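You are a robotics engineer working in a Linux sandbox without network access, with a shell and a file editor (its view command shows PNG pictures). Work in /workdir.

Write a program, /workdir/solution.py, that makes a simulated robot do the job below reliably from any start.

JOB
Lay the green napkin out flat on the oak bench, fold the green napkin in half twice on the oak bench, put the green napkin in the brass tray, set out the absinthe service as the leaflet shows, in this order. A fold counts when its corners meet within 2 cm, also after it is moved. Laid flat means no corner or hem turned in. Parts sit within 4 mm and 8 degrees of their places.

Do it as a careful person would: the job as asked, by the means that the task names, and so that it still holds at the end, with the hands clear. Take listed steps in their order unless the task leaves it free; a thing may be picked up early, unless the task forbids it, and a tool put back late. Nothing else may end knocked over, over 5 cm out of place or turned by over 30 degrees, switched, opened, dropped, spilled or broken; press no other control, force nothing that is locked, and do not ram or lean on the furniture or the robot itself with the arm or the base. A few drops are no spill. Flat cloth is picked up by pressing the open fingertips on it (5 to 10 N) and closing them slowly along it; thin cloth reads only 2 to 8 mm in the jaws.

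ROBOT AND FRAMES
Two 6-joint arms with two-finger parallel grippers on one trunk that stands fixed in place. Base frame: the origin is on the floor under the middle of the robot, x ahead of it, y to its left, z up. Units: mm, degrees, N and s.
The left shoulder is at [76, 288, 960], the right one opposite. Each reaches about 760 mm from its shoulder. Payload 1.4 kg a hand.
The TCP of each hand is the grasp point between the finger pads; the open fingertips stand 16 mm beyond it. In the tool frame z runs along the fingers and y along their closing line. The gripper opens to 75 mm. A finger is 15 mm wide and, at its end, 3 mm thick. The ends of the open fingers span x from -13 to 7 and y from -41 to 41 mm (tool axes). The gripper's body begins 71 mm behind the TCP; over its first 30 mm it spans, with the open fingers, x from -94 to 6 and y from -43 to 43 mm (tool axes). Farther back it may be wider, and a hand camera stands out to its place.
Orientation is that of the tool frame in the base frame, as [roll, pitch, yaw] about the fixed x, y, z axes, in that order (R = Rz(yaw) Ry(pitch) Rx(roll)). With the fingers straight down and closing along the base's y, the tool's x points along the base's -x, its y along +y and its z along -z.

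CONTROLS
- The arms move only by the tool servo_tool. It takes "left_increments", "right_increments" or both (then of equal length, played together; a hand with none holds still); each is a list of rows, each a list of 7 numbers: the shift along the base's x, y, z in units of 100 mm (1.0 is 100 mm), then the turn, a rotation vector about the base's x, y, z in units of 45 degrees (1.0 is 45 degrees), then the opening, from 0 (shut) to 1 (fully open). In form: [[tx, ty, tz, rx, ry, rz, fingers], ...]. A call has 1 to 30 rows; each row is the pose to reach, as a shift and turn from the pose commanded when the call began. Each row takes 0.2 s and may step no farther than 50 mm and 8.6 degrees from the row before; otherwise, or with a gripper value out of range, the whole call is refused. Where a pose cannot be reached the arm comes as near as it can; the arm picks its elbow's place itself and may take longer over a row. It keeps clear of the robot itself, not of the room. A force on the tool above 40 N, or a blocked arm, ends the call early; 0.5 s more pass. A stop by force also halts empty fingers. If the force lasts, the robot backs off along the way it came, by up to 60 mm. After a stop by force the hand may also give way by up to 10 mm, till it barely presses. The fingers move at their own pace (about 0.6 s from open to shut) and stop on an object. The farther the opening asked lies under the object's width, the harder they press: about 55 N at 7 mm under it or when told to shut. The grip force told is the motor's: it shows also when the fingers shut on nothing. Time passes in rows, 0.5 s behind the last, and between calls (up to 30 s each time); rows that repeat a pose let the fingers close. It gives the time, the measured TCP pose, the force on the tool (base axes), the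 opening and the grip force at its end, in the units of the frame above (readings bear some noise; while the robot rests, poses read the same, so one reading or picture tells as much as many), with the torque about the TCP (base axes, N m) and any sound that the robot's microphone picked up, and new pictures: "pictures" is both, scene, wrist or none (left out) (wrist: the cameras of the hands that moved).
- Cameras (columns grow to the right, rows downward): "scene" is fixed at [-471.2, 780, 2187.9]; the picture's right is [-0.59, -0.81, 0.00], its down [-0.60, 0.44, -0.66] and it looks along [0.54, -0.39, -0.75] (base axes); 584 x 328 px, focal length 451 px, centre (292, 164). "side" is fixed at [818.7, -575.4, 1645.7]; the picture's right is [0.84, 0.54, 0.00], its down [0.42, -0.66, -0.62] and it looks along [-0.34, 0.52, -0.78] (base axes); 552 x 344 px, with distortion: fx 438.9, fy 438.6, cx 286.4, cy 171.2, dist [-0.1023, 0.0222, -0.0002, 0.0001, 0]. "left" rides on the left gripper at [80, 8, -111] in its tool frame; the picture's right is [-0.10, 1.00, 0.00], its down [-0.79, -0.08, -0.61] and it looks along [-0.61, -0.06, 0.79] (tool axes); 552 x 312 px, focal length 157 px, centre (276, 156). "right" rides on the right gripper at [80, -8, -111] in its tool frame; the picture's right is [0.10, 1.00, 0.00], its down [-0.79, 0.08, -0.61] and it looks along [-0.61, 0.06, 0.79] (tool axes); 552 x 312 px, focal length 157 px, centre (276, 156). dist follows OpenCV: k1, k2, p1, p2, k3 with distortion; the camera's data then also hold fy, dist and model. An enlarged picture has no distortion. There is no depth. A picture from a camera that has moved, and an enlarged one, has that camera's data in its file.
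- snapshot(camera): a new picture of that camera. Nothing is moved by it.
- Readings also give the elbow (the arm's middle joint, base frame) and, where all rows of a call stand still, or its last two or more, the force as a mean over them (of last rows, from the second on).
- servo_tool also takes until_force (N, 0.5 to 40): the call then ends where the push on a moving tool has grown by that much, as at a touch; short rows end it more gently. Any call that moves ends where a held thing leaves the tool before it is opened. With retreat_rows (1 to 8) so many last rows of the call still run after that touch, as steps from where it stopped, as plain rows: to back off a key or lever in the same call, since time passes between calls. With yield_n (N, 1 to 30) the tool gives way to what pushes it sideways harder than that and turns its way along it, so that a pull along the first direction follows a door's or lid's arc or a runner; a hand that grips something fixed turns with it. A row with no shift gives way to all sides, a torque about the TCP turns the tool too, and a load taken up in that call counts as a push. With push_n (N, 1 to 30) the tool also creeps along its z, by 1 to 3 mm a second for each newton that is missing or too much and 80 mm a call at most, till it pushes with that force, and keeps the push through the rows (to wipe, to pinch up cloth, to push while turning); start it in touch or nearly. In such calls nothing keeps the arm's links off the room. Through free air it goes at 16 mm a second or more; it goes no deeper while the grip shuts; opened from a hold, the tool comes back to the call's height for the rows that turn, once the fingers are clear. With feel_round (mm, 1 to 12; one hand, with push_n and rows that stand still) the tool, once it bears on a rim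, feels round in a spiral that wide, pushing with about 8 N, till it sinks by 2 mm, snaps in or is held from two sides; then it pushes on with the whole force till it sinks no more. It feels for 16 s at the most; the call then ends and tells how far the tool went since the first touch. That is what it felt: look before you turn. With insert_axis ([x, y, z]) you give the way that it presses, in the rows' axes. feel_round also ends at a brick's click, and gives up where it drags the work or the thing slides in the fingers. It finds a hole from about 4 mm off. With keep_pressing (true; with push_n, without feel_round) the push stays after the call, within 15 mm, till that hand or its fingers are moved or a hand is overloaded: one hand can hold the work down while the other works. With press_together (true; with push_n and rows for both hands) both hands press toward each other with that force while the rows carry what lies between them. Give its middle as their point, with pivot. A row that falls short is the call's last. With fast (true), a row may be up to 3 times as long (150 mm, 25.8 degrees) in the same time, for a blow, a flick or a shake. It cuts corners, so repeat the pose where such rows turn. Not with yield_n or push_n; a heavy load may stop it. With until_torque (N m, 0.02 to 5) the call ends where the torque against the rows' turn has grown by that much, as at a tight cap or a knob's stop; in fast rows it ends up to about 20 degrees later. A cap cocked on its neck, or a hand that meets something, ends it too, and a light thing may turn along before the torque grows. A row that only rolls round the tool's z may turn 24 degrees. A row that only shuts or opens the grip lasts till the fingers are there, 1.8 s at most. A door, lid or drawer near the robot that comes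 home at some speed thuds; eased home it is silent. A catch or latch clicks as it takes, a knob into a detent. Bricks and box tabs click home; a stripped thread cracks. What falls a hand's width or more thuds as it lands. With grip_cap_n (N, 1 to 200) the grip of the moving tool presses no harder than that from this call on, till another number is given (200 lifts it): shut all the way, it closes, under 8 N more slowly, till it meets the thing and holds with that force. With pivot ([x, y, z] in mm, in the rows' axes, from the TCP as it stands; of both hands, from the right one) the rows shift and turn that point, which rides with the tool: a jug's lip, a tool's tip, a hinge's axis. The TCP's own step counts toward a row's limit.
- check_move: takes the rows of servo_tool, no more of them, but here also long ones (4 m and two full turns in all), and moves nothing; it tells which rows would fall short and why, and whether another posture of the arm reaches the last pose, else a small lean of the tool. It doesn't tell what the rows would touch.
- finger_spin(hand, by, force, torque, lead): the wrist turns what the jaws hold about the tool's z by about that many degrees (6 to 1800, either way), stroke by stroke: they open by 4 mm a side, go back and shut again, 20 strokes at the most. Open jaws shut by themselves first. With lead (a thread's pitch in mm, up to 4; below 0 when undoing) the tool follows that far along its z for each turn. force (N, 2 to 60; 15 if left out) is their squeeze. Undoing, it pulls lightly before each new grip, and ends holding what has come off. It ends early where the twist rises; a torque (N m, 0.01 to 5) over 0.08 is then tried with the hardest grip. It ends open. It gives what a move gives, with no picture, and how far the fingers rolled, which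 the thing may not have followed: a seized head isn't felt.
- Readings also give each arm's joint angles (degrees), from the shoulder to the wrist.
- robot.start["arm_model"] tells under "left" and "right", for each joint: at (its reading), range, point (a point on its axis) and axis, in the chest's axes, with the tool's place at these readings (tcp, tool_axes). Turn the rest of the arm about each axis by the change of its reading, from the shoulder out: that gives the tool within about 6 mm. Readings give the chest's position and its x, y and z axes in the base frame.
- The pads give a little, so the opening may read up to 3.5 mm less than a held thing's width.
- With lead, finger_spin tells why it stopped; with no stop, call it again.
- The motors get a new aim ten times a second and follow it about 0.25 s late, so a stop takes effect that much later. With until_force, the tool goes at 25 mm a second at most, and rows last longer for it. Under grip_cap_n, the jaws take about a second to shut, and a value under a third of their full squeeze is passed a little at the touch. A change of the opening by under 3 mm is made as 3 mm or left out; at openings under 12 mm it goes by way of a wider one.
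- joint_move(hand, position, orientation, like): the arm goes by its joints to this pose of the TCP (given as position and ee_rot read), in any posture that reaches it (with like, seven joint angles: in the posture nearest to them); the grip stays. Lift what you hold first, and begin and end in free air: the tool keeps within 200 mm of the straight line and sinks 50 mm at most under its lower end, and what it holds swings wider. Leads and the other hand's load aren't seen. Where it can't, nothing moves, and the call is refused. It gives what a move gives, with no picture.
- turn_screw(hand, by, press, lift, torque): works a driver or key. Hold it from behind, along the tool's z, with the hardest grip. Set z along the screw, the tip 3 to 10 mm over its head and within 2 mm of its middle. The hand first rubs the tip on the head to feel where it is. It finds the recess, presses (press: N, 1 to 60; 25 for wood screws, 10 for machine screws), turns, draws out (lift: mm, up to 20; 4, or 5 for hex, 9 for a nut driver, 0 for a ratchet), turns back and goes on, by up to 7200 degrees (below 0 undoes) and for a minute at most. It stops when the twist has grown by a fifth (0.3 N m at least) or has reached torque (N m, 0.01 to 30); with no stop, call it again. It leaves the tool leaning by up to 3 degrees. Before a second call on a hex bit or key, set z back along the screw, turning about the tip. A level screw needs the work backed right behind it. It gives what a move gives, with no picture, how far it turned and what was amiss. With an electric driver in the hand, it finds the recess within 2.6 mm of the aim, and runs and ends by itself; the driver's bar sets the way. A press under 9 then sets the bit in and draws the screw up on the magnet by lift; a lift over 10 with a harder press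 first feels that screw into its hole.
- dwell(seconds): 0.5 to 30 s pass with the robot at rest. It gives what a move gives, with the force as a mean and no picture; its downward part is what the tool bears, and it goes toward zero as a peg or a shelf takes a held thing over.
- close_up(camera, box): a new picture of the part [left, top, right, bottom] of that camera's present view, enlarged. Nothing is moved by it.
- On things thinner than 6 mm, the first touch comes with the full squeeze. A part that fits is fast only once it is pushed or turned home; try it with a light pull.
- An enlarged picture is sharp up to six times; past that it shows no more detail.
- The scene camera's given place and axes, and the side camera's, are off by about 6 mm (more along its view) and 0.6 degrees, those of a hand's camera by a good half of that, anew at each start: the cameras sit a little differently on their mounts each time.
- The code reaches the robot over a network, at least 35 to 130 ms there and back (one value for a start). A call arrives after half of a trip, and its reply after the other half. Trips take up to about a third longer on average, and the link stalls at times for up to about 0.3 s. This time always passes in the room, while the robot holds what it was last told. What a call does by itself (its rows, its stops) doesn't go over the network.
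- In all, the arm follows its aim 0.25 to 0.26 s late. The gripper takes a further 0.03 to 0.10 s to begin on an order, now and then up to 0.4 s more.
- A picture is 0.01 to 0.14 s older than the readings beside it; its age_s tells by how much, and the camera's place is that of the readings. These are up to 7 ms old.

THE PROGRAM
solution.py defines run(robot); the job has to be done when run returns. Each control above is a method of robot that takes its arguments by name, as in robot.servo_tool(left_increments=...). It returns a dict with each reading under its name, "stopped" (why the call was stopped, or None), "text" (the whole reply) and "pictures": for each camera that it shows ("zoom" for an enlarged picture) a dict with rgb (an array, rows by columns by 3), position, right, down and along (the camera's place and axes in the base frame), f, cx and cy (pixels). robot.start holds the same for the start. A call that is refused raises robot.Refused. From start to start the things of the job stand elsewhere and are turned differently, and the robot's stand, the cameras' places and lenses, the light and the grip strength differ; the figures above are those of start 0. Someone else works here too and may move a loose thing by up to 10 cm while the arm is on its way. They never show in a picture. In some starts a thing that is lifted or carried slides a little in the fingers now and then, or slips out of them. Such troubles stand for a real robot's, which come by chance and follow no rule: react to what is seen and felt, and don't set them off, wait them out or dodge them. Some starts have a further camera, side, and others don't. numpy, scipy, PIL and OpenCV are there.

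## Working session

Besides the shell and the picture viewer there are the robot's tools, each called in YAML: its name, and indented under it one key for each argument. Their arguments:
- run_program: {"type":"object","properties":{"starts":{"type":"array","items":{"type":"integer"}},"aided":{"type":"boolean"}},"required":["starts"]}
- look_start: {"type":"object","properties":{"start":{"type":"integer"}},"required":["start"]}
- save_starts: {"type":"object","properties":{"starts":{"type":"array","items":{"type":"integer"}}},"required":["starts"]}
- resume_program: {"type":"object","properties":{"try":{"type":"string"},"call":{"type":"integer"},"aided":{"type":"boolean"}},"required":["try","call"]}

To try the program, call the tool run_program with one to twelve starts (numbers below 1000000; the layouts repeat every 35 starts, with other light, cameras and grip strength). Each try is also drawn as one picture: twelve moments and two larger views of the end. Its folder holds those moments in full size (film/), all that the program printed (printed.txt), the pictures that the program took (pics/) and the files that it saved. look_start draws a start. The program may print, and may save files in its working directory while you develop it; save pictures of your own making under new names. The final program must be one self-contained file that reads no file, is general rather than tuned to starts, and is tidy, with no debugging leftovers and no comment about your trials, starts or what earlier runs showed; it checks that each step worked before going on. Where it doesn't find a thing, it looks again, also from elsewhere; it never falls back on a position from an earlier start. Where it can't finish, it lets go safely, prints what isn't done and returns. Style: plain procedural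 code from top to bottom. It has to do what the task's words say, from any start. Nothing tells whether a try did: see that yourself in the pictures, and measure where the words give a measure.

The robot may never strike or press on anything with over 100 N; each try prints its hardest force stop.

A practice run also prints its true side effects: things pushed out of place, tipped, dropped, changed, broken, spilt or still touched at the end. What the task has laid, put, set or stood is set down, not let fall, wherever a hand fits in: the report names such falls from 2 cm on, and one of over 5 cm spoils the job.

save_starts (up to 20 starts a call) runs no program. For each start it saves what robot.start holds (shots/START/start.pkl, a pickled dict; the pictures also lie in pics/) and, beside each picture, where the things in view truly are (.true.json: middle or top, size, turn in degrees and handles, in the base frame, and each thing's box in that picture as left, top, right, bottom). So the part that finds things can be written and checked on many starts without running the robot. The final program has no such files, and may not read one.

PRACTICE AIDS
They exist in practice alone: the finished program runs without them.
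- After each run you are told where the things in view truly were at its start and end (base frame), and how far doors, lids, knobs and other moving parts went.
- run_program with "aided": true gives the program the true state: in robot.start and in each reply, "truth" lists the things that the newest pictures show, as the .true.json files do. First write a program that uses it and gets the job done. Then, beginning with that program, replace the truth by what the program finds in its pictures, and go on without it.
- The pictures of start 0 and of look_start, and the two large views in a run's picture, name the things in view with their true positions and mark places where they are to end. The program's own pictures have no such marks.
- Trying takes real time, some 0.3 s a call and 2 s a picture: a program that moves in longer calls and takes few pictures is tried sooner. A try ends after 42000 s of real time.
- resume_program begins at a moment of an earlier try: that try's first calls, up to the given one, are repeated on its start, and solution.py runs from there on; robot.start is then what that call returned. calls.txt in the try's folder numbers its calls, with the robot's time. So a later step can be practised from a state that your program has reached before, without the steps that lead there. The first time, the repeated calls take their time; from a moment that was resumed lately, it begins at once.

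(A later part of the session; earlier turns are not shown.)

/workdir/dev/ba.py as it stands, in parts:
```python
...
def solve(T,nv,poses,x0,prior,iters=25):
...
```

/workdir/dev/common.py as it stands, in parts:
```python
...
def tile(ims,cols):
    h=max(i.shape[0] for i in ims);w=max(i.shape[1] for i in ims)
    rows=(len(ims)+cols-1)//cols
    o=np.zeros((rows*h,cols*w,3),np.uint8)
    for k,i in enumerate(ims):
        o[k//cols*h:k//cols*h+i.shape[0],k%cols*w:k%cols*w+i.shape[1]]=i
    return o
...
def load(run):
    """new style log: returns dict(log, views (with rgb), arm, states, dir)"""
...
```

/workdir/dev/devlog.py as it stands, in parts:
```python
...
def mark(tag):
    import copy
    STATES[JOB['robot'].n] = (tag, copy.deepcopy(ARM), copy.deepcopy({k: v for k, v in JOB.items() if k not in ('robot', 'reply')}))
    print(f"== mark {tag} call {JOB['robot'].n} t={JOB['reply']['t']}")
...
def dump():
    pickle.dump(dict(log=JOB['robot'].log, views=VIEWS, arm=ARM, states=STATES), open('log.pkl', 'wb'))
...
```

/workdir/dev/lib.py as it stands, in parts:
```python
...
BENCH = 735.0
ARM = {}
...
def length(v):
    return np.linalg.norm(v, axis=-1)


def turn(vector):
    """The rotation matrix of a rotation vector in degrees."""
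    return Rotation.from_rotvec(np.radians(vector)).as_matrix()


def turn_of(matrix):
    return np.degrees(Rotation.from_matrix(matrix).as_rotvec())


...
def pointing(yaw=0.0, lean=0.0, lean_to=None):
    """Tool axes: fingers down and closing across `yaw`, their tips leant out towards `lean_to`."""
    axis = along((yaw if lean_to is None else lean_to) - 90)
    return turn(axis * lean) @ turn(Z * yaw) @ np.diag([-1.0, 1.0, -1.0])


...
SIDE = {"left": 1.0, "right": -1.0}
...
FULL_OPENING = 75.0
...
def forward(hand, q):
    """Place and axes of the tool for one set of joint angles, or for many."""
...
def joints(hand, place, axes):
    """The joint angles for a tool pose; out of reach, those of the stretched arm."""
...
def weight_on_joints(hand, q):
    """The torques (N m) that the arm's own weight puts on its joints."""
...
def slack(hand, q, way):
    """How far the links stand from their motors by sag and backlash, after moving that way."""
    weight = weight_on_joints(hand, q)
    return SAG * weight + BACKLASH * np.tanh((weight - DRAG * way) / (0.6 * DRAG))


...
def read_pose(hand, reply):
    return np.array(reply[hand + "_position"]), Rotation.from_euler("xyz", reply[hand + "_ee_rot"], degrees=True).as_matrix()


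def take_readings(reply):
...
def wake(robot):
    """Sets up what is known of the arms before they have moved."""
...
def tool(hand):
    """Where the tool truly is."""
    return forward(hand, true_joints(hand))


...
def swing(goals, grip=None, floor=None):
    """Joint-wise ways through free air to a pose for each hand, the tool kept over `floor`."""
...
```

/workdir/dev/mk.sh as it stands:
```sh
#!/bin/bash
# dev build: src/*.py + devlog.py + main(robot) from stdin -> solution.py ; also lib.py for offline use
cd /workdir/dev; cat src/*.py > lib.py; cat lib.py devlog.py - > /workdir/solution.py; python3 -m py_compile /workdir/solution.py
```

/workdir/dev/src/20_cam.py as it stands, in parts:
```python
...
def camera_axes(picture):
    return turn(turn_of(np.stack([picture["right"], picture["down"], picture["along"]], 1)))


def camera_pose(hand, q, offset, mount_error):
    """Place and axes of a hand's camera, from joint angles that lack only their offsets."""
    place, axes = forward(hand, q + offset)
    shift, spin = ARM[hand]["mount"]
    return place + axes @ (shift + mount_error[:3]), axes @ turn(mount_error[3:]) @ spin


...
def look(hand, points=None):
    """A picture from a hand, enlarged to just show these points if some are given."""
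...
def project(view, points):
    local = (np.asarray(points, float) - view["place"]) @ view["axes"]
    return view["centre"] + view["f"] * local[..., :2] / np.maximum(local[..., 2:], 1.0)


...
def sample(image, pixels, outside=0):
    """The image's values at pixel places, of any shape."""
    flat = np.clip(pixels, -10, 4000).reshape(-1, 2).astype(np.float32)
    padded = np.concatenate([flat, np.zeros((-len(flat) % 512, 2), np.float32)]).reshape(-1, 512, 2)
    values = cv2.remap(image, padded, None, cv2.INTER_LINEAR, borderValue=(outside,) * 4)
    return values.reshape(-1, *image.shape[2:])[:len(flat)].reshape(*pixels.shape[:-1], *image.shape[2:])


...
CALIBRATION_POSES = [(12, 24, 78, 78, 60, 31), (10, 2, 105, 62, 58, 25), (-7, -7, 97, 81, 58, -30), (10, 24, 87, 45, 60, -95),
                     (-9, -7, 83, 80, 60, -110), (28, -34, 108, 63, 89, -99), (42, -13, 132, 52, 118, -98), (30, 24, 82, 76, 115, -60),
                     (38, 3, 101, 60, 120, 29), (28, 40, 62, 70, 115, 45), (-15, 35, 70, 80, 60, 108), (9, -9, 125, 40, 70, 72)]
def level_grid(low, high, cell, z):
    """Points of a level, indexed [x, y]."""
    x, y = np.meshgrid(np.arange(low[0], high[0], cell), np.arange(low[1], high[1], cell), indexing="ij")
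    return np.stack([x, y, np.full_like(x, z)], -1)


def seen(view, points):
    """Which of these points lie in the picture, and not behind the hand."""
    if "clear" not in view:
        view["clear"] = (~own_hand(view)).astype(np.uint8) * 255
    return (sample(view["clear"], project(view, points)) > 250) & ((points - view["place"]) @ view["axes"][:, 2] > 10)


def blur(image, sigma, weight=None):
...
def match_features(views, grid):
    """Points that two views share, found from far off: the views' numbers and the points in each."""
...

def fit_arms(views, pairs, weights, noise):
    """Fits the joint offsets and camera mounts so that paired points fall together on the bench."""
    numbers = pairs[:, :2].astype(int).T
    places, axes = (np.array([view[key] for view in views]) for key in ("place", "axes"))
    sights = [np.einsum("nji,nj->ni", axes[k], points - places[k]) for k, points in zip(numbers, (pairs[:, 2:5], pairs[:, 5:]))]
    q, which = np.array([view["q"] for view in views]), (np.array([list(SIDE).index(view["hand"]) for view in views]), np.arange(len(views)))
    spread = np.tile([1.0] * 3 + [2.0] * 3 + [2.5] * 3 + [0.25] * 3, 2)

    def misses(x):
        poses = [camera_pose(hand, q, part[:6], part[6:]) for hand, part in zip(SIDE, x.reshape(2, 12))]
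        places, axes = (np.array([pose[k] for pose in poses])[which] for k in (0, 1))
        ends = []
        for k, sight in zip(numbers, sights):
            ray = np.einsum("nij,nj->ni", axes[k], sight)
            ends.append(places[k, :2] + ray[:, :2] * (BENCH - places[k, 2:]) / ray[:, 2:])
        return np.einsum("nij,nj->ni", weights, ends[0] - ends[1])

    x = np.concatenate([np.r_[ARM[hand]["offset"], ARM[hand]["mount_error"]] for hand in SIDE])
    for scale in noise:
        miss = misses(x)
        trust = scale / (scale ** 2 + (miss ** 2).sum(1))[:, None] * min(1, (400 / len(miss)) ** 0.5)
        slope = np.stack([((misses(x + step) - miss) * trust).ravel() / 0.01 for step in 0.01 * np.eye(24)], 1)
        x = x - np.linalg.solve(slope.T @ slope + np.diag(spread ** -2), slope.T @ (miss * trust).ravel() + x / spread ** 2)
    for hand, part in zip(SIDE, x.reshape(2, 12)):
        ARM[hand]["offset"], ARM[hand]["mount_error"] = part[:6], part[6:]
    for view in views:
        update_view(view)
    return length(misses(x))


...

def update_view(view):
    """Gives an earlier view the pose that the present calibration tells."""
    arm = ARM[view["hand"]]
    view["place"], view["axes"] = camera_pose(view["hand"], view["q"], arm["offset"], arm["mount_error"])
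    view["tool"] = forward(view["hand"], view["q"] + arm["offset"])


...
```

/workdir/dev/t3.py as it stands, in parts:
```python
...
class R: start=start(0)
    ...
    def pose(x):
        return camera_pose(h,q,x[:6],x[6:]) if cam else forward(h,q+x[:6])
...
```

View /workdir/view/z.png

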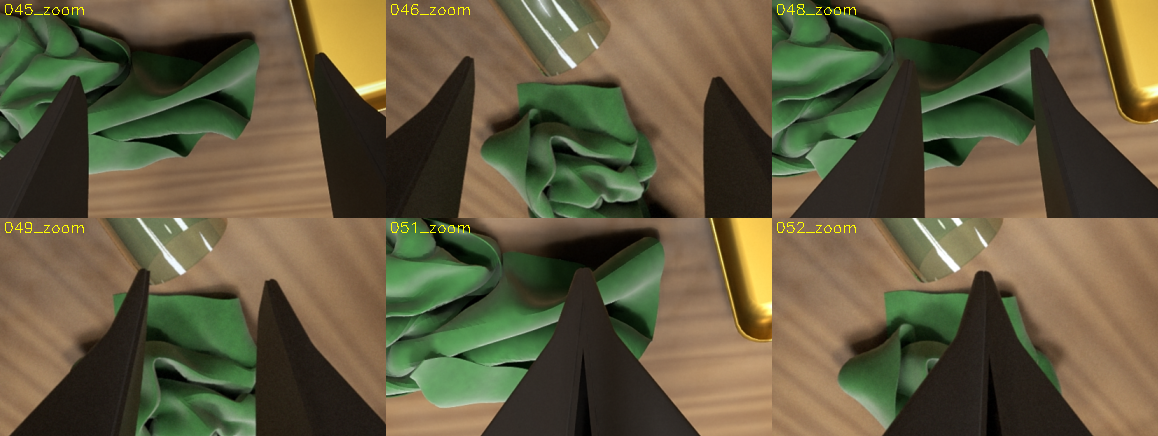

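```bash
cd /workdir/dev; python3 - <<'E'
s=open('src/20_cam.py').read()
a=s.index('def fit_arms');b=s.index('def update_view')
s=s[:a]+'''def fit_arms(views, points, sightings, noise, relief):
    """Fits joint offsets, camera mounts and the points' places to the sightings, in one step for each noise level.

    A sighting is a point's number, a view's number, the place at which it was seen and a 2 x 2 weight.
    Most points lie within `relief` of the bench. Returns how far each sighting misses.
    """
    point, shot, seen_at, weights = sightings
    places, axes = (np.array([view[key] for view in views]) for key in ("place", "axes"))
    sights = np.einsum("nji,nj->ni", axes[shot], seen_at - places[shot])
    q, which = np.array([view["q"] for view in views]), ([list(SIDE).index(view["hand"]) for view in views], np.arange(len(views)))
    spread = np.tile([1.0] * 3 + [2.0] * 3 + [2.5] * 3 + [0.25] * 3, 2)

    def misses(x):
        poses = [camera_pose(hand, q, part[:6], part[6:]) for hand, part in zip(SIDE, x.reshape(2, 12))]
        place, axes = (np.array([pose[k] for pose in poses])[which][shot] for k in (0, 1))
        ray = np.einsum("nij,nj->ni", axes, sights)
        slant = ray[:, :2] / ray[:, 2:]
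        return np.einsum("nij,nj->ni", weights, place[:, :2] + slant * (points[point, 2:] - place[:, 2:]) - points[point, :2]), slant

    def tip_misses(x):
        return np.concatenate([fingertip_misses(hand, part[6:]) for hand, part in zip(SIDE, x.reshape(2, 12))])

    x = np.concatenate([np.r_[ARM[hand]["offset"], ARM[hand]["mount_error"]] for hand in SIDE])
    share, steps = min(1.0, 600 / len(point)) ** 0.5, 0.01 * np.eye(24)
    for scale in noise:
        miss, slant = misses(x)
        trust = share * scale / (scale ** 2 + (miss ** 2).sum(1))[:, None, None]
        by_arm = np.stack([misses(x + step)[0] - miss for step in steps], 2) / 0.01 * trust
        by_point = weights @ np.concatenate([np.tile(-np.eye(2), (len(point), 1, 1)), slant[:, :, None]], 2) * trust
        table = np.concatenate([by_arm, miss[:, :, None] * trust], 2)
        own, shared = np.tile(1e-6 * np.eye(3), (len(points), 1, 1)), np.zeros((len(points), 3, 25))
        np.add.at(own, point, by_point.transpose(0, 2, 1) @ by_point)
        np.add.at(shared, point, by_point.transpose(0, 2, 1) @ table)
        height = points[:, 2] - BENCH
        pull = (share * relief / (relief ** 2 + height ** 2)) ** 2
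        own[:, 2, 2] += pull
        shared[:, 2, 24] += pull * height
        solved, tips = np.linalg.solve(own, shared), tip_misses(x)
        table = np.r_[table.reshape(-1, 25), np.c_[np.diag(1 / spread), x / spread],
                      np.c_[np.stack([tip_misses(x + step) - tips for step in steps], 1) / 0.01, tips] / 0.3]
        normal = table.T @ table - shared.reshape(-1, 25).T @ solved.reshape(-1, 25)
        step = -np.linalg.solve(normal[:24, :24], normal[:24, 24])
        x, points[:] = x + step, points - np.clip(solved @ np.r_[step, 1], -4 * scale, 4 * scale)
    for hand, part in zip(SIDE, x.reshape(2, 12)):
        ARM[hand]["offset"], ARM[hand]["mount_error"] = part[:6], part[6:]
    for view in views:
        update_view(view)
    return length(misses(x)[0])


def fingertip_misses(hand, mount_error):
    return np.zeros(0)


def match_patches(views, points, cell, size=17):
    """Sightings of the level patches round these points: where each view shows the pattern that they have in common."""
    square = level_grid([-cell * (size - 1) / 2] * 2, [cell * size / 2] * 2, cell, 0)
    patches, valid = np.zeros((len(views), len(points), size, size), np.float32), np.zeros((len(views), len(points)), bool)
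    for k, view in enumerate(views):
        near = length(points - view["place"]) < 2.3 * (view["place"][2] - BENCH)
        valid[k] = near & seen(view, points[:, None, None] + 1.3 * square[::size // 2, ::size // 2]).all((1, 2))
        light, coarse = np.log(view["rgb"].sum(2) + 30.0), cell * view["f"] / (view["place"][2] - BENCH)
        fine = blur(light, 0.5 * coarse) - blur(light, 3.5 * coarse, view["clear"] / 255)
        if valid[k].any():
            patches[k, valid[k]] = sample(fine, project(view, points[valid[k], None, None] + square))
    patches -= patches.mean((2, 3), keepdims=True)
    patches /= patches.std((2, 3), keepdims=True) + 0.002
    common = patches.sum(0) / np.maximum(valid.sum(0), 1)[:, None, None]
    shot, point = np.nonzero(valid & (valid.sum(0) > 3))
    own, others = patches[shot, point], common[point] + (common[point] - patches[shot, point]) / (valid.sum(0)[point, None, None] - 1)
    own_slope, slope = (np.stack(np.gradient(part, cell, axis=(1, 2)), 1).reshape(len(point), 2, -1) for part in (own, others))
    strength, axes = np.linalg.eigh((lambda m: m + m.transpose(0, 2, 1))(own_slope @ slope.transpose(0, 2, 1)) / 2 / size ** 2)
    strength, change = np.maximum(strength, 1e-6), (common[point] - own).reshape(len(point), -1)
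    shift = np.einsum("nij,nj->ni", axes, np.einsum("nji,njk,nk->ni", axes, slope, change) / size ** 2 / (strength + 0.002 / cell ** 2))
    left_over = (change - np.einsum("ni,nik->nk", shift, slope)).var(1)
    good = (left_over < 0.45) & (length(shift) < 2.5 * cell)
    weights = np.sqrt(strength / (strength + (0.1 * left_over[:, None] + 0.01) / cell ** 2))[:, :, None] * axes.transpose(0, 2, 1)
    return point[good], shot[good], (points[point] + np.c_[shift, 0 * point])[good], weights[good]


def fit_calibration(views):
    """Returns the share of the sightings of the bench that agree within a millimetre."""
    grid = level_grid((130, -520), (950, 760), 2.0, BENCH)
    for noise in ([30, 20, 12, 8, 5, 3, 3], [5, 3, 2, 2]):
        pairs = match_features(views, grid)
        if len(pairs) < 40:
            return 0
        count = len(pairs)
        sightings = (np.tile(np.arange(count), 2), pairs[:, :2].T.ravel().astype(int), np.r_[pairs[:, 2:5], pairs[:, 5:]], np.tile(np.eye(2), (2 * count, 1, 1)))
        misses = fit_arms(views, (pairs[:, 2:5] + pairs[:, 5:]) / 2, sightings, noise, 20)
        DEBUG(count, misses, None)
    points = grid[::18, ::18].reshape(-1, 3).copy()
    for cell, noise in ((4, 3), (4, 2), (3, 1.5), (2, 1), (2, 0.8), (2, 0.8)):
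        misses = fit_arms(views, points, match_patches(views, points, cell), [noise] * 3, 2 * noise)
        DEBUG(cell, misses, points)
    return (misses < 1).mean()


'''+s[b:]
open('src/20_cam.py','w').write(s)
E
cat src/*.py > lib.py
cat > t4.py <<'E'
import sys,time
from common import *
import lib
from lib import *
np.set_printoptions(precision=2,suppress=True,linewidth=170)
def reset(L,sel):
    ARM.clear();ARM.update({h:dict(a) for h,a in L['arm'].items()})
    for a in ARM.values(): a['offset']=np.zeros(6);a['mount_error']=np.zeros(6)
    vs=[dict(L['views'][i]) for i in sel]
    for v in vs: update_view(v)
    return vs
def dbg(n,m,P):
    if not VERB: return
    s=f'{n} n={len(m)} med={np.median(m):.2f} '+' '.join(str(np.r_[a["offset"],a["mount_error"][:3]]) for a in ARM.values())
    print(s)
    if P is not None and n==2: dbg.h=np.histogram(P[:,2][P[:,2]!=735],np.arange(726.5,752,1))[0]
lib.DEBUG=dbg
if __name__=='__main__':
  VERB=len(sys.argv)==2
  for n in sys.argv[1:]:
    L=load('010_start'+n);t=time.time()
    vs=reset(L,range(24));r=fit_calibration(vs)
    print(n,round(r,2),round(time.time()-t),*[np.r_[a["offset"],a["mount_error"]] for a in ARM.values()],sep='\n')
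    if VERB: print(dbg.h)
E
python3 t4.py 0
```

```text
6198 n=12396 med=1.30 [-0.94 -0.05  0.22  0.54 -0.16 -5.58 -0.55 -2.8   0.87] [ 1.86  0.04 -0.16 -1.24  2.89 -1.54 -0.32 -1.03  0.18]
9224 n=18448 med=1.29 [-1.02 -0.25  0.27  0.63 -0.2  -5.69 -0.3  -2.51  0.58] [ 2.38 -0.36 -0.02 -1.31  2.81 -1.47  0.22 -0.74 -0.34]
4 n=2425 med=1.53 [-0.93 -0.33 -0.07  0.96 -0.14 -5.69 -0.8  -1.9   0.87] [ 2.2  -0.67  0.1  -1.24  2.74 -1.42  0.02 -0.79  0.01]
4 n=2503 med=1.43 [-0.88 -0.29 -0.32  1.17 -0.16 -5.6  -1.1  -1.68  2.16] [ 2.16 -0.75  0.12 -1.22  2.76 -1.47 -0.03 -0.83  0.24]
3 n=2598 med=0.98 [-0.86 -0.28 -0.47  1.28 -0.16 -5.59 -0.96 -1.44  2.77] [ 2.12 -0.77  0.13 -1.23  2.77 -1.53  0.1  -1.09 -0.  ]
2 n=2580 med=0.64 [-0.84 -0.27 -0.52  1.28 -0.12 -5.62 -0.85 -1.13  3.18] [ 2.1  -0.77  0.17 -1.29  2.78 -1.53  0.33 -1.05  0.01]
2 n=2574 med=0.62 [-0.83 -0.29 -0.51  1.27 -0.09 -5.65 -0.71 -0.96  3.47] [ 2.09 -0.78  0.19 -1.32  2.77 -1.53  0.42 -1.   -0.01]
2 n=2555 med=0.60 [-0.83 -0.33 -0.47  1.24 -0.08 -5.66 -0.57 -0.94  3.7 ] [ 2.08 -0.78  0.2  -1.34  2.77 -1.53  0.46 -0.89 -0.02]
0
0.65
20
[-0.83 -0.33 -0.47  1.24 -0.08 -5.66 -0.57 -0.94  3.7   0.34 -0.06  0.11]
[ 2.08 -0.78  0.2  -1.34  2.77 -1.53  0.46 -0.89 -0.02  0.25 -0.25 -0.01]
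[  0   0   1   1   0   1   5  35 354  23  12   2   5   1   3   0   0   2   0   0   0   0   1   0   0]
```

```bash
cd /workdir/dev; cat > t5.py <<'E'
from t4 import *
L=load('010_start0');ARM.update(L['arm'])
last=None
for k,(name,kw,r,pics) in enumerate(L['log'][:22]):
    if name=='servo_tool': last=r
    if name=='snapshot':
        h=kw['camera'];c=pics[h]
        A=camera_axes(c)@ARM[h]['mount'][1].T
        q=joints(h,c['position']-A@ARM[h]['mount'][0],A)
        print(k,h,last['t'],r.get('t'),c['age_s'],q-joints(h,*read_pose(h,last)), list(r.keys()) if k<4 else '')
E
python3 t5.py
```

```text
2 left 4.6 None 0.074 [ 0.13 -0.01  0.01 -0.16  0.29 -0.47] ['stopped', 'text', 'taken']
3 right 4.6 None 0.086 [-0.04  0.02 -0.12  0.1  -0.03 -0.06] ['stopped', 'text', 'taken']
5 left 6.9 None 0.093 [ 0.03  0.14 -0.15  0.33  0.03  0.42] 
6 right 6.9 None 0.081 [-0.01  0.03 -0.12  0.11 -0.04  0.01] 
8 left 10.4 None 0.075 [ 0.05 -0.06 -0.04 -0.    0.06  0.6 ] 
9 right 10.4 None 0.087 [-0.02  0.01 -0.07  0.03  0.01 -0.04] 
11 left 13.4 None 0.092 [ 0.01  0.   -0.1   0.09 -0.07  0.04] 
12 right 13.4 None 0.08 [ 0.07 -0.11  0.17 -0.63  0.09 -0.72] 
14 left 17.7 None 0.082 [-0.09 -0.07  0.08  0.02 -0.32  0.26] 
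15 right 17.7 None 0.094 [-0.   -0.14  0.17 -0.21  0.03  0.02] 
17 left 20.8 None 0.075 [-0.04 -0.05  0.07 -0.17  0.02 -0.07] 
18 right 20.8 None 0.087 [ 0.11 -0.02 -0.03  0.    0.16  0.04] 
20 left 23.1 None 0.071 [-0.05 -0.03 -0.07  0.43 -0.08 -0.3 ] 
21 right 23.1 None 0.092 [ 0.09  0.07 -0.07 -0.19  0.49  0.15] 
```

```bash
cd /workdir/dev; ./mk.sh <<'E'
def main(robot):
    wake(robot)
    for k,(right, left) in enumerate(zip(CALIBRATION_POSES, np.roll(CALIBRATION_POSES, -6, axis=0))):
        swing({"right": forward("right", right), "left": forward("left", left)}, grip=FULL_OPENING)
        s=''
        for _ in range(3):
            q={h:ARM[h]['motors'] for h in SIDE}
            take_readings(robot.dwell(seconds=0.5))
            s+=' '.join(f"{abs(ARM[h]['motors']-q[h]).max():.2f}" for h in SIDE)+' | '
        if k<5: print(s)
        for hand in SIDE: look(hand)
    for k in (0,1):
        swing({"right": (np.array([300+50*k,-80,930.]),pointing(60+20*k,0)), "left": (np.array([300+50*k,200,930.]),pointing(-20*k,0))})
        take_readings(robot.dwell(seconds=1))
        for hand in SIDE:
            p,A=tool(hand)
            look(hand,p+np.array([[x,y,z] for x in(-25,15) for y in(-50,50) for z in(-10,22)])@A.T)
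    mark('end')
E
```

```text
(no output)
```

run_program:
  starts: [0,39,48,60]

```text
start 0: the program ran to its end; ended at 87 s after 80 calls; force stops 0; side effects: none; picture: runs/011_start0/film.png
truly, at the start (base frame, mm): green napkin middle [499.0, 104.0, 758.0], its own corners [[436.0, 115.0, 736.0], [488.0, -4.0, 736.0], [492.0, 109.0, 806.0], [510.0, 226.0, 736.0]], 18% lying open; oak bench top [587.0, 220.0, 735.0], turned -90.0 degrees; linen tray top [439.0, 413.0, 739.0], turned -93.0 degrees; walnut serving plank middle [515.0, -259.0, 766.0], turned -91.0 degrees; reservoir glass middle [247.0, -173.0, 789.0], turned 176.0 degrees; small carafe middle [411.0, -188.0, 800.0], turned -63.0 degrees; absinthe miniature middle [394.0, -285.0, 784.0], turned -148.0 degrees; dripper bowl middle [282.0, -248.0, 756.0], turned -173.0 degrees; absinthe sugar cube middle [304.0, -149.0, 752.0], turned -151.0 degrees; carafe stopper middle [294.0, -391.0, 759.0], turned 71.0 degrees; stirrer middle [369.0, -371.0, 803.0], turned -91.0 degrees; absinthe board middle [401.0, -258.0, 753.0], turned -91.0 degrees; brass tray middle [439.0, 413.0, 746.0], turned -93.0 degrees
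truly, at the end (base frame, mm): green napkin middle [499.0, 104.0, 758.0], its own corners [[436.0, 115.0, 736.0], [488.0, -4.0, 736.0], [492.0, 109.0, 806.0], [510.0, 226.0, 736.0]], 18% lying open; oak bench top [587.0, 220.0, 735.0], turned -90.0 degrees; linen tray top [439.0, 413.0, 739.0], turned -93.0 degrees; walnut serving plank middle [515.0, -259.0, 766.0], turned -91.0 degrees; reservoir glass middle [247.0, -173.0, 789.0], turned 176.0 degrees; small carafe middle [411.0, -188.0, 800.0], turned -63.0 degrees; absinthe miniature middle [394.0, -285.0, 784.0], turned -148.0 degrees; dripper bowl middle [282.0, -248.0, 756.0], turned -173.0 degrees; absinthe sugar cube middle [304.0, -149.0, 752.0], turned -151.0 degrees; carafe stopper middle [294.0, -391.0, 759.0], turned 71.0 degrees; stirrer middle [369.0, -371.0, 803.0], turned -91.0 degrees; absinthe board middle [401.0, -258.0, 753.0], turned -91.0 degrees; brass tray middle [439.0, 413.0, 746.0], turned -93.0 degrees
0.69 0.00 | 0.00 0.00 | 0.00 0.00 | 
1.39 0.00 | 0.00 0.00 | 0.00 0.00 | 
1.46 0.00 | 0.00 0.00 | 0.00 0.00 | 
0.00 0.92 | 0.00 0.00 | 0.00 0.01 | 
0.80 0.02 | 0.00 0.00 | 0.00 0.00 | 
== mark end call 80 t=86.7

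start 39: the program ran to its end; ended at 90 s after 80 calls; force stops 0; side effects: none; picture: runs/011_start39/film.png
truly, at the start (base frame, mm): green napkin middle [499.0, 54.0, 758.0], its own corners [[436.0, 65.0, 736.0], [488.0, -54.0, 736.0], [492.0, 59.0, 806.0], [510.0, 176.0, 736.0]], 18% lying open; oak bench top [587.0, 170.0, 735.0], turned -90.0 degrees; linen tray top [387.0, 324.0, 739.0], turned -74.0 degrees; walnut serving plank middle [527.0, -312.0, 766.0], turned -90.0 degrees; reservoir glass middle [422.0, -111.0, 761.0], turned -13.0 degrees; small carafe middle [427.0, -301.0, 800.0], turned -90.0 degrees; absinthe miniature middle [431.0, -404.0, 784.0], turned 134.0 degrees; dripper bowl middle [303.0, -232.0, 756.0], turned 150.0 degrees; absinthe sugar cube middle [374.0, -320.0, 752.0], turned -172.0 degrees; carafe stopper middle [266.0, -353.0, 759.0], turned -127.0 degrees; stirrer middle [382.0, -423.0, 803.0], turned -90.0 degrees; brass tray middle [387.0, 324.0, 746.0], turned -74.0 degrees; absinthe board middle [412.0, -311.0, 753.0], turned -90.0 degrees
truly, at the end (base frame, mm): green napkin middle [499.0, 54.0, 758.0], its own corners [[436.0, 65.0, 736.0], [488.0, -54.0, 736.0], [492.0, 59.0, 806.0], [510.0, 176.0, 736.0]], 18% lying open; oak bench top [587.0, 170.0, 735.0], turned -90.0 degrees; linen tray top [387.0, 324.0, 739.0], turned -74.0 degrees; walnut serving plank middle [527.0, -312.0, 766.0], turned -90.0 degrees; reservoir glass middle [422.0, -111.0, 761.0], turned -13.0 degrees; small carafe middle [427.0, -301.0, 800.0], turned -90.0 degrees; absinthe miniature middle [431.0, -404.0, 784.0], turned 134.0 degrees; dripper bowl middle [303.0, -232.0, 756.0], turned 150.0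 degrees; absinthe sugar cube middle [374.0, -320.0, 752.0], turned -172.0 degrees; carafe stopper middle [266.0, -353.0, 759.0], turned -127.0 degrees; stirrer middle [382.0, -423.0, 803.0], turned -90.0 degrees; brass tray middle [387.0, 324.0, 746.0], turned -74.0 degrees; absinthe board middle [412.0, -311.0, 753.0], turned -90.0 degrees
1.46 0.00 | 0.00 0.00 | 0.00 0.00 | 
0.84 0.00 | 0.00 0.00 | 0.00 0.00 | 
1.66 0.00 | 0.00 0.00 | 0.00 0.00 | 
0.00 1.22 | 0.00 0.10 | 0.00 0.00 | 
0.80 0.00 | 0.00 0.00 | 0.00 0.00 | 
== mark end call 80 t=89.8

start 48: the program ran to its end; ended at 87 s after 80 calls; force stops 0; side effects: none; picture: runs/011_start48/film.png
truly, at the start (base frame, mm): green napkin middle [449.0, 4.0, 758.0], its own corners [[386.0, 15.0, 736.0], [438.0, -104.0, 736.0], [442.0, 9.0, 806.0], [460.0, 126.0, 736.0]], 18% lying open; oak bench top [537.0, 120.0, 735.0], turned -90.0 degrees; linen tray top [336.0, 347.0, 739.0], turned -114.0 degrees; walnut serving plank middle [478.0, -359.0, 766.0], turned -91.0 degrees; reservoir glass middle [359.0, -404.0, 789.0], turned 163.0 degrees; small carafe middle [225.0, -403.0, 800.0], turned 10.0 degrees; absinthe miniature middle [309.0, -297.0, 784.0], turned -178.0 degrees; dripper bowl middle [241.0, -277.0, 756.0], turned -135.0 degrees; absinthe sugar cube middle [218.0, -488.0, 752.0], turned -35.0 degrees; carafe stopper middle [274.0, -476.0, 759.0], turned 147.0 degrees; stirrer middle [332.0, -471.0, 803.0], turned -91.0 degrees; absinthe board middle [363.0, -358.0, 753.0], turned -91.0 degrees; brass tray middle [336.0, 347.0, 746.0], turned -114.0 degrees
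truly, at the end (base frame, mm): green napkin middle [449.0, 4.0, 758.0], its own corners [[386.0, 15.0, 736.0], [438.0, -104.0, 736.0], [442.0, 9.0, 806.0], [460.0, 126.0, 736.0]], 18% lying open; oak bench top [537.0, 120.0, 735.0], turned -90.0 degrees; linen tray top [336.0, 347.0, 739.0], turned -114.0 degrees; walnut serving plank middle [478.0, -359.0, 766.0], turned -91.0 degrees; reservoir glass middle [359.0, -404.0, 789.0], turned 163.0 degrees; small carafe middle [225.0, -403.0, 800.0], turned 10.0 degrees; absinthe miniature middle [309.0, -297.0, 784.0], turned -178.0 degrees; dripper bowl middle [241.0, -277.0, 756.0], turned -135.0 degrees; absinthe sugar cube middle [218.0, -488.0, 752.0], turned -35.0 degrees; carafe stopper middle [274.0, -476.0, 759.0], turned 147.0 degrees; stirrer middle [332.0, -471.0, 803.0], turned -91.0 degrees; brass tray middle [336.0, 347.0, 746.0], turned -114.0 degrees; absinthe board middle [363.0, -358.0, 753.0], turned -91.0 degrees
1.82 0.00 | 0.00 0.00 | 0.00 0.00 | 
1.14 0.00 | 0.00 0.00 | 0.00 0.00 | 
1.60 0.00 | 0.00 0.00 | 0.00 0.00 | 
0.00 1.26 | 0.00 0.00 | 0.00 0.00 | 
1.27 0.00 | 0.00 0.00 | 0.00 0.00 | 
== mark end call 80 t=86.7

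start 60: the program ran to its end; ended at 88 s after 80 calls; force stops 0; side effects: none; picture: runs/011_start60/film.png
truly, at the start (base frame, mm): green napkin middle [549.0, 54.0, 758.0], its own corners [[486.0, 65.0, 736.0], [538.0, -54.0, 736.0], [542.0, 59.0, 806.0], [560.0, 176.0, 736.0]], 18% lying open; oak bench top [637.0, 170.0, 735.0], turned -90.0 degrees; linen tray top [455.0, 392.0, 739.0], turned -119.0 degrees; walnut serving plank middle [566.0, -314.0, 766.0], turned -90.0 degrees; reservoir glass middle [453.0, -185.0, 789.0], turned 175.0 degrees; small carafe middle [431.0, -276.0, 800.0], turned -21.0 degrees; absinthe miniature middle [295.0, -312.0, 784.0], turned -25.0 degrees; dripper bowl middle [364.0, -171.0, 754.0], turned 72.0 degrees; absinthe sugar cube middle [382.0, -427.0, 752.0], turned -98.0 degrees; carafe stopper middle [292.0, -187.0, 759.0], turned 112.0 degrees; stirrer middle [421.0, -425.0, 803.0], turned -90.0 degrees; absinthe board middle [451.0, -313.0, 753.0], turned -90.0 degrees
truly, at the end (base frame, mm): green napkin middle [549.0, 54.0, 758.0], its own corners [[486.0, 65.0, 736.0], [538.0, -54.0, 736.0], [542.0, 59.0, 806.0], [560.0, 176.0, 736.0]], 18% lying open; oak bench top [637.0, 170.0, 735.0], turned -90.0 degrees; linen tray top [455.0, 392.0, 739.0], turned -119.0 degrees; walnut serving plank middle [566.0, -314.0, 766.0], turned -90.0 degrees; reservoir glass middle [453.0, -185.0, 789.0], turned 175.0 degrees; small carafe middle [431.0, -276.0, 800.0], turned -21.0 degrees; absinthe miniature middle [295.0, -312.0, 784.0], turned -25.0 degrees; dripper bowl middle [364.0, -171.0, 754.0], turned 72.0 degrees; carafe stopper middle [292.0, -187.0, 759.0], turned 112.0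 degrees; stirrer middle [421.0, -425.0, 803.0], turned -90.0 degrees; brass tray middle [455.0, 392.0, 746.0], turned -119.0 degrees; absinthe board middle [451.0, -313.0, 753.0], turned -90.0 degrees
1.71 0.00 | 0.00 0.00 | 0.00 0.00 | 
1.14 0.00 | 0.00 0.00 | 0.00 0.00 | 
1.41 0.02 | 0.00 0.00 | 0.00 0.00 | 
0.00 0.70 | 0.00 0.00 | 0.00 0.00 | 
0.99 0.00 | 0.00 0.00 | 0.00 0.00 | 
== mark end call 80 t=87.6
```

```bash
cd /workdir/dev; sed -i 's/010_start/011_start/' t4.py; python3 t4.py 0
```

```text
6077 n=12154 med=0.83 [-0.98 -0.19 -0.26  1.02 -0.14 -5.71 -1.4  -1.83  1.6 ] [ 1.71 -0.11 -0.99 -0.48  2.76 -1.54  0.34 -0.83 -0.11]
9177 n=18354 med=0.76 [-0.96 -0.25 -0.27  1.01 -0.19 -5.74 -1.11 -1.68  1.51] [ 1.94 -0.1  -1.15 -0.37  2.74 -1.56  0.18 -0.98  0.06]
4 n=2848 med=1.19 [-1.05 -0.28 -0.39  1.1  -0.15 -5.79 -0.91 -1.68  1.01] [ 1.92 -0.25 -1.24 -0.26  2.76 -1.59  0.15 -0.56  0.98]
4 n=2947 med=1.07 [-1.08 -0.31 -0.37  1.08 -0.17 -5.8  -0.79 -1.6   0.97] [ 1.95 -0.31 -1.29 -0.2   2.77 -1.63  0.25 -0.42  1.32]
3 n=3187 med=0.80 [-1.11 -0.39 -0.34  1.06 -0.16 -5.82 -0.72 -1.74  1.14] [ 1.97 -0.3  -1.31 -0.24  2.79 -1.64  0.4  -0.32  1.29]
2 n=3281 med=0.52 [-1.14 -0.48 -0.23  0.98 -0.15 -5.82 -0.73 -1.73  0.88] [ 2.   -0.34 -1.28 -0.29  2.82 -1.64  0.43 -0.4   1.15]
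2 n=3250 med=0.50 [-1.15 -0.54 -0.17  0.94 -0.15 -5.82 -0.76 -1.73  0.72] [ 2.02 -0.39 -1.24 -0.32  2.84 -1.65  0.42 -0.49  1.09]
2 n=3230 med=0.50 [-1.17 -0.59 -0.12  0.93 -0.15 -5.82 -0.85 -1.69  0.61] [ 2.03 -0.41 -1.24 -0.32  2.84 -1.65  0.4  -0.53  1.08]
0
0.74
20
[-1.17 -0.59 -0.12  0.93 -0.15 -5.82 -0.85 -1.69  0.61  0.28 -0.    0.13]
[ 2.03 -0.41 -1.24 -0.32  2.84 -1.65  0.4  -0.53  1.08  0.21 -0.1  -0.02]
[  0   0   0   0   2   2  14  88 314  14   1   2   1   8   4   4   1   1   1   1   0   1   0   1   1]
```

```bash
cd /workdir/dev; cat > t5.py <<'E'
import t4
from t4 import *
t4.VERB=False
def free_step(views,points,sightings,scale,relief,prior):
    point,shot,seen_at,weights=sightings;nv=len(views)
    places,axes=(np.array([v[k] for v in views]) for k in('place','axes'))
    sights=np.einsum('nji,nj->ni',axes[shot],seen_at-places[shot])
    def misses(d):
        ray=np.einsum('nij,nj->ni',(turn(d[3:])@axes)[shot],sights);sl=ray[:,:2]/ray[:,2:];pl=places[shot]+d[:3]
        return np.einsum('nij,nj->ni',weights,pl[:,:2]+sl*(points[point,2:]-pl[:,2:])-points[point,:2]),sl
    miss,sl=misses(np.zeros(6));trust=.6*scale/(scale**2+(miss**2).sum(1))[:,None,None]
    J=np.stack([misses(d)[0]-miss for d in np.eye(6)*.01],2)/.01*trust
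    B=weights@np.concatenate([np.tile(-np.eye(2),(len(point),1,1)),sl[:,:,None]],2)*trust;r=miss*trust[:,0]
    own=np.tile(1e-6*np.eye(3),(len(points),1,1));sh=np.zeros((len(points),nv,3,6));g=np.zeros((len(points),3))
    np.add.at(own,point,B.transpose(0,2,1)@B);np.add.at(sh,(point,shot),B.transpose(0,2,1)@J);np.add.at(g,point,np.einsum('nij,ni->nj',B,r))
    h=points[:,2]-BENCH;pull=(.6*relief/(relief**2+h**2))**2;own[:,2,2]+=pull;g[:,2]+=pull*h
    sh=np.concatenate([sh.transpose(0,2,1,3).reshape(len(points),3,-1),g[:,:,None]],2)
    H=np.zeros((6*nv,6*nv+1))
    for k in range(nv):
        Jk=J[shot==k].reshape(-1,6);H[6*k:6*k+6,6*k:6*k+6]=Jk.T@Jk;H[6*k:6*k+6,-1]=Jk.T@r[shot==k].ravel()
    sol=np.linalg.solve(own,sh);H-=(sh.reshape(-1,6*nv+1).T@sol.reshape(-1,6*nv+1))[:-1]
    cur=np.concatenate([np.r_[v['place']-p,turn_of(v['axes']@A.T)] for v,(p,A) in zip(views,prior)]);P=np.tile(1/np.r_[[4]*3,[.6]*3]**2,nv)
    st=-np.linalg.solve(H[:,:-1]+np.diag(P),H[:,-1]+P*cur)
    points-=np.clip(sol@np.r_[st,1],-4*scale,4*scale)
    new=points
    for v,d in zip(views,st.reshape(-1,6)): v['place']=v['place']+d[:3];v['axes']=turn(d[3:])@v['axes']
    return H[:,:-1],H[:,-1]+H[:,:-1]@st,np.median(length(miss)),cur+st
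out={}
for n in (0,39,48,60):
    L=load(f'011_start{n}');vs=reset(L,range(24));r=fit_calibration(vs)
    print(n,round(r,2),*[np.r_[a["offset"],a["mount_error"]] for a in ARM.values()],sep='\n')
    prior=[(v['place'],v['axes']) for v in vs]
    pts=level_grid((130,-520),(950,760),28.,BENCH).reshape(-1,3).copy()
    for cell in (4,3,3,2,2,2,1.5,1.5,1.5,1.5):
        H,g,med,cur=free_step(vs,pts,match_patches(vs,pts,cell),cell/3,cell/2,prior)
    print('med',med,'rms',cur.reshape(-1,6).std(0),np.histogram(pts[:,2][pts[:,2]!=735],np.arange(730.5,748,1))[0])
    out[n]=dict(H=H,g=g,views=[{k:v[k] for k in('hand','q','place','axes','n','raw')} for v in vs],arm={h:dict(a) for h,a in ARM.items()},log=L['log'])
pickle.dump(out,open('free.pkl','wb'))
E
time python3 t5.py
```

```text
0
0.74
[-1.17 -0.59 -0.12  0.93 -0.15 -5.82 -0.85 -1.69  0.61  0.28 -0.    0.13]
[ 2.03 -0.41 -1.24 -0.32  2.84 -1.65  0.4  -0.53  1.08  0.21 -0.1  -0.02]
med 0.2977026111500026 rms [0.66 1.51 0.81 0.18 0.11 0.14] [  0   1   2   6 688  11   4   2   2   4   0   0   1   0   0   0   0]
39
0.67
[-0.04 -0.39 -0.91 -0.57  1.08  1.56  1.56 -0.72  1.48 -0.11  0.29 -0.01]
[-0.15  0.06 -1.06 -0.56 -0.87  1.67  0.   -3.6   2.64  0.17  0.1   0.1 ]
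med 0.3390873100922728 rms [1.58 1.62 1.05 0.21 0.17 0.1 ] [  0   0   3  13 739   4   2   0   2   1   0   0   0   0   0   0   0]
48
0.73
[-0.78  0.62 -0.81  1.23 -0.15  2.01  0.08 -3.69  1.37 -0.06 -0.01  0.05]
[-0.05  0.49 -0.94  0.13 -1.87 -2.17  0.87 -4.18  1.65  0.42  0.06  0.05]
med 0.25161706050163957 rms [0.86 1.2  1.32 0.09 0.1  0.09] [  0   0   2   8 702  10   3   3   3   4   3   0   1   2   0   0   0]
60
0.72
[ 0.76 -0.47 -0.58  0.59 -0.17 -2.68  5.44  0.93 -6.9  -0.13 -0.35  0.03]
[-1.72 -0.19 -0.1   2.62 -1.89  1.21  6.92 -0.79 -0.09 -0.09  0.14  0.03]
med 0.28076291997608727 rms [0.63 1.07 0.98 0.11 0.12 0.09] [  0   0   5  16 667  10   0   0   1   0   0   0   0   0   0   0   0]
real	1m44.295s
user	2m31.281s
sys	0m5.796s
```

```bash
cd /workdir/dev; cat > t6.py <<'E'
from t4 import *
D=pickle.load(open('free.pkl','rb'))
data=[]
for n,d in D.items():
    ARM.update(d['arm']);last={};way={h:np.zeros(6) for h in SIDE};rows=[];W={}
    for k,(name,kw,r,pics) in enumerate(d['log']):
        if 'left_position' in r:
            for h in SIDE:
                q=joints(h,*read_pose(h,r))
                if h in last:
                    st=q-last[h];way[h]=np.clip(way[h]+np.where(abs(st)>.06,st,0)/.16,-1,1)
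                last[h]=q
        W[k]={h:way[h].copy() for h in SIDE}
    for v in d['views']:
        h=v['hand'];c=v['raw'];A=camera_axes(c)@ARM[h]['mount'][1].T
        q=joints(h,c['position']-A@ARM[h]['mount'][0],A)
        rows.append((h,q,W[v['n']][h],weight_on_joints(h,q),v['place'],v['axes']))
    w,U=np.linalg.eigh(d['H']);w=np.maximum(w,0)
    w=w/(1+w*.05**2)
    data.append((n,rows,U*np.sqrt(w),d))
def run(terms,sig,noise=.05,verbose=True):
    # linear model around the current fit: joint deltas = features @ shared + offsets + per view noise
    ns=len(sig);A=[];b=[];N=len(data)
    Hs=np.zeros((ns+24*N,)*2);gs=np.zeros(ns+24*N);c0=0;keep=[]
    for i,(n,rows,Lh,d) in enumerate(data):
        ARM.update(d['arm']);J=np.zeros((144,ns+24*N));r=np.zeros(144);Jn=np.zeros((144,144))
        for k,(h,q,way,tau,p,R) in enumerate(rows):
            x0=np.r_[ARM[h]['offset'],ARM[h]['mount_error']]
            p0,R0=camera_pose(h,q,x0[:6],x0[6:]);Jk=[]
            for e in np.eye(12)*.01:
                p1,R1=camera_pose(h,q,(x0+e)[:6],(x0+e)[6:]);Jk.append(np.r_[p1-p0,turn_of(R1@R0.T)]/.01)
            Jk=np.array(Jk).T;s=slice(6*k,6*k+6);o=ns+24*i+12*(h=='right')
            r[s]=np.r_[p-p0,turn_of(R@R0.T)]+Jk@x0
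            J[s,o:o+12]=Jk;J[s,:ns]=terms(h,q,way,tau,Jk);Jn[s,s]=Jk[:,:6]*noise
        M=Lh.T@Jn;Wt=np.linalg.inv(np.eye(144)+M@M.T);Jw=Lh.T@J;rw=Lh.T@r
        Hs+=Jw.T@Wt@Jw;gs+=Jw.T@Wt@rw;c0+=rw@Wt@rw;keep.append((Jw,rw,Wt,M))
    P=np.diag(1/np.r_[sig,np.tile([1.]*3+[2.]*3+[2.5]*3+[.25]*3,2*N)]**2)
    x=np.linalg.solve(Hs+P,gs);sd=np.sqrt(np.diag(np.linalg.inv(Hs+P)))
    E=np.concatenate([(M.T@Wt@(rw-Jw@x)).reshape(-1,6)*noise for Jw,rw,Wt,M in keep])
    print('chi',round(c0-gs@x,1),'per-view rms',E.std(0))
    if verbose:
        for a in range(0,ns,6): print('  ',x[a:min(a+6,ns)],'+-',sd[a:min(a+6,ns)])
    return x,E
if __name__=='__main__':
    print('present');x,E=run(lambda h,q,w,t,J:J[:,:6]@slack(h,q,w)[:,None],[3]);print(x[1:].reshape(-1,12))
    print('sag, way, gsign');x,E=run(lambda h,q,w,t,J:np.c_[J[:,:6]*t,J[:,:6]*w,J[:,:6]*np.tanh(t/.05)],[.2,.2,.2,1,1,1]+[.3]*12);print(x[18:].reshape(-1,12))
    print('+sin/cos');x,E=run(lambda h,q,w,t,J:np.c_[J[:,:6]*t,J[:,:6]*w,J[:,:6]*np.tanh(t/.05),J[:,:6]*np.radians(q-[0,0,90,60,90,0])],[.2,.2,.2,1,1,1]+[.3]*18)
    print('+mount');x,E=run(lambda h,q,w,t,J:np.c_[J[:,:6]*t,J[:,:6]*w,J[:,:6]*np.tanh(t/.05),J[:,6:]],[.2,.2,.2,1,1,1]+[.3]*12+[3]*3+[.3]*3)
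E
python3 t6.py
```

```text
present
chi 816.7 per-view rms [0.04 0.03 0.03 0.03 0.05 0.03]
   [0.63] +- [0.02]
[[-0.97 -0.22 -0.33  1.16 -0.07 -5.63 -0.48 -1.22 -0.4   0.38 -0.07  0.11]
 [ 2.01 -0.16 -1.25 -0.13  2.93 -1.5   0.78 -0.72 -0.79  0.17 -0.19 -0.01]
 [ 0.26 -0.6   0.22 -1.37  1.11  1.82  0.89 -1.08 -3.89 -0.07  0.42 -0.  ]
 [-0.3  -0.31 -0.09 -0.92 -0.76  1.59 -0.02 -4.64 -0.17  0.1   0.09  0.12]
 [-0.67  0.12 -0.4   1.1  -0.05  2.11  0.12 -3.57 -0.3  -0.06 -0.01  0.05]
 [-0.08 -0.07 -0.31 -0.15 -1.71 -2.32  0.9  -4.22 -0.75  0.4   0.06  0.05]
 [ 0.83 -0.27 -0.24  0.34 -0.09 -2.52  6.4   1.   -9.26 -0.1  -0.47  0.03]
 [-1.63 -0.38  0.47  2.39 -1.72  1.27  6.41 -1.38 -1.09 -0.17  0.13  0.04]]
sag, way, gsign
chi 647.8 per-view rms [0.03 0.03 0.02 0.02 0.04 0.02]
   [0.   0.02 0.04 0.16 0.37 0.  ] +- [0.2  0.   0.04 0.04 0.34 1.  ]
   [-0.14 -0.01 -0.01 -0.03 -0.02 -0.08] +- [0.01 0.01 0.01 0.01 0.01 0.01]
   [ 0.   -0.07 -0.09  0.12 -0.03  0.  ] +- [0.3  0.23 0.25 0.02 0.09 0.3 ]
[[-0.99 -0.09 -0.22  1.06 -0.06 -5.63 -0.42 -1.27 -0.78  0.38 -0.1   0.12]
 [ 2.01  0.   -1.15 -0.25  2.94 -1.51  0.81 -0.68 -1.26  0.17 -0.21 -0.01]
 [ 0.23 -0.47  0.35 -1.48  1.12  1.81  0.96 -1.14 -4.29 -0.07  0.4  -0.  ]
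 [-0.3  -0.18  0.03 -1.02 -0.75  1.6   0.04 -4.6  -0.53  0.1   0.08  0.12]
 [-0.68  0.26 -0.28  0.99 -0.03  2.12  0.19 -3.64 -0.62 -0.05 -0.03  0.05]
 [-0.09  0.07 -0.2  -0.26 -1.69 -2.32  0.91 -4.19 -1.08  0.4   0.04  0.05]
 [ 0.82 -0.12 -0.15  0.25 -0.08 -2.52  6.48  0.95 -9.58 -0.1  -0.49  0.03]
 [-1.64 -0.23  0.58  2.29 -1.7   1.27  6.5  -1.35 -1.46 -0.18  0.1   0.04]]
+sin/cos
chi 637.3 per-view rms [0.03 0.03 0.02 0.02 0.04 0.02]
   [0.   0.   0.06 0.17 0.52 0.  ] +- [0.2  0.03 0.05 0.04 0.49 1.  ]
   [-0.15 -0.01 -0.01 -0.04 -0.02 -0.07] +- [0.01 0.01 0.01 0.02 0.01 0.01]
   [ 0.   -0.04 -0.15  0.12 -0.05  0.  ] +- [0.3  0.24 0.26 0.02 0.1  0.3 ]
   [ 0.11  0.2   0.05  0.03  0.08 -0.  ] +- [0.04 0.21 0.05 0.08 0.25 0.01]
+mount
chi 630.0 per-view rms [0.03 0.03 0.02 0.02 0.04 0.02]
   [0.   0.03 0.03 0.16 0.34 0.  ] +- [0.2  0.   0.04 0.04 0.34 1.  ]
   [-0.13 -0.01 -0.   -0.03 -0.02 -0.08] +- [0.01 0.01 0.01 0.01 0.01 0.01]
   [ 0.   -0.07 -0.08  0.12 -0.03  0.  ] +- [0.3  0.23 0.25 0.02 0.09 0.3 ]
   [ 1.82 -1.72 -2.38  0.07 -0.02  0.1 ] +- [0.85 1.02 0.87 0.09 0.09 0.27]
```

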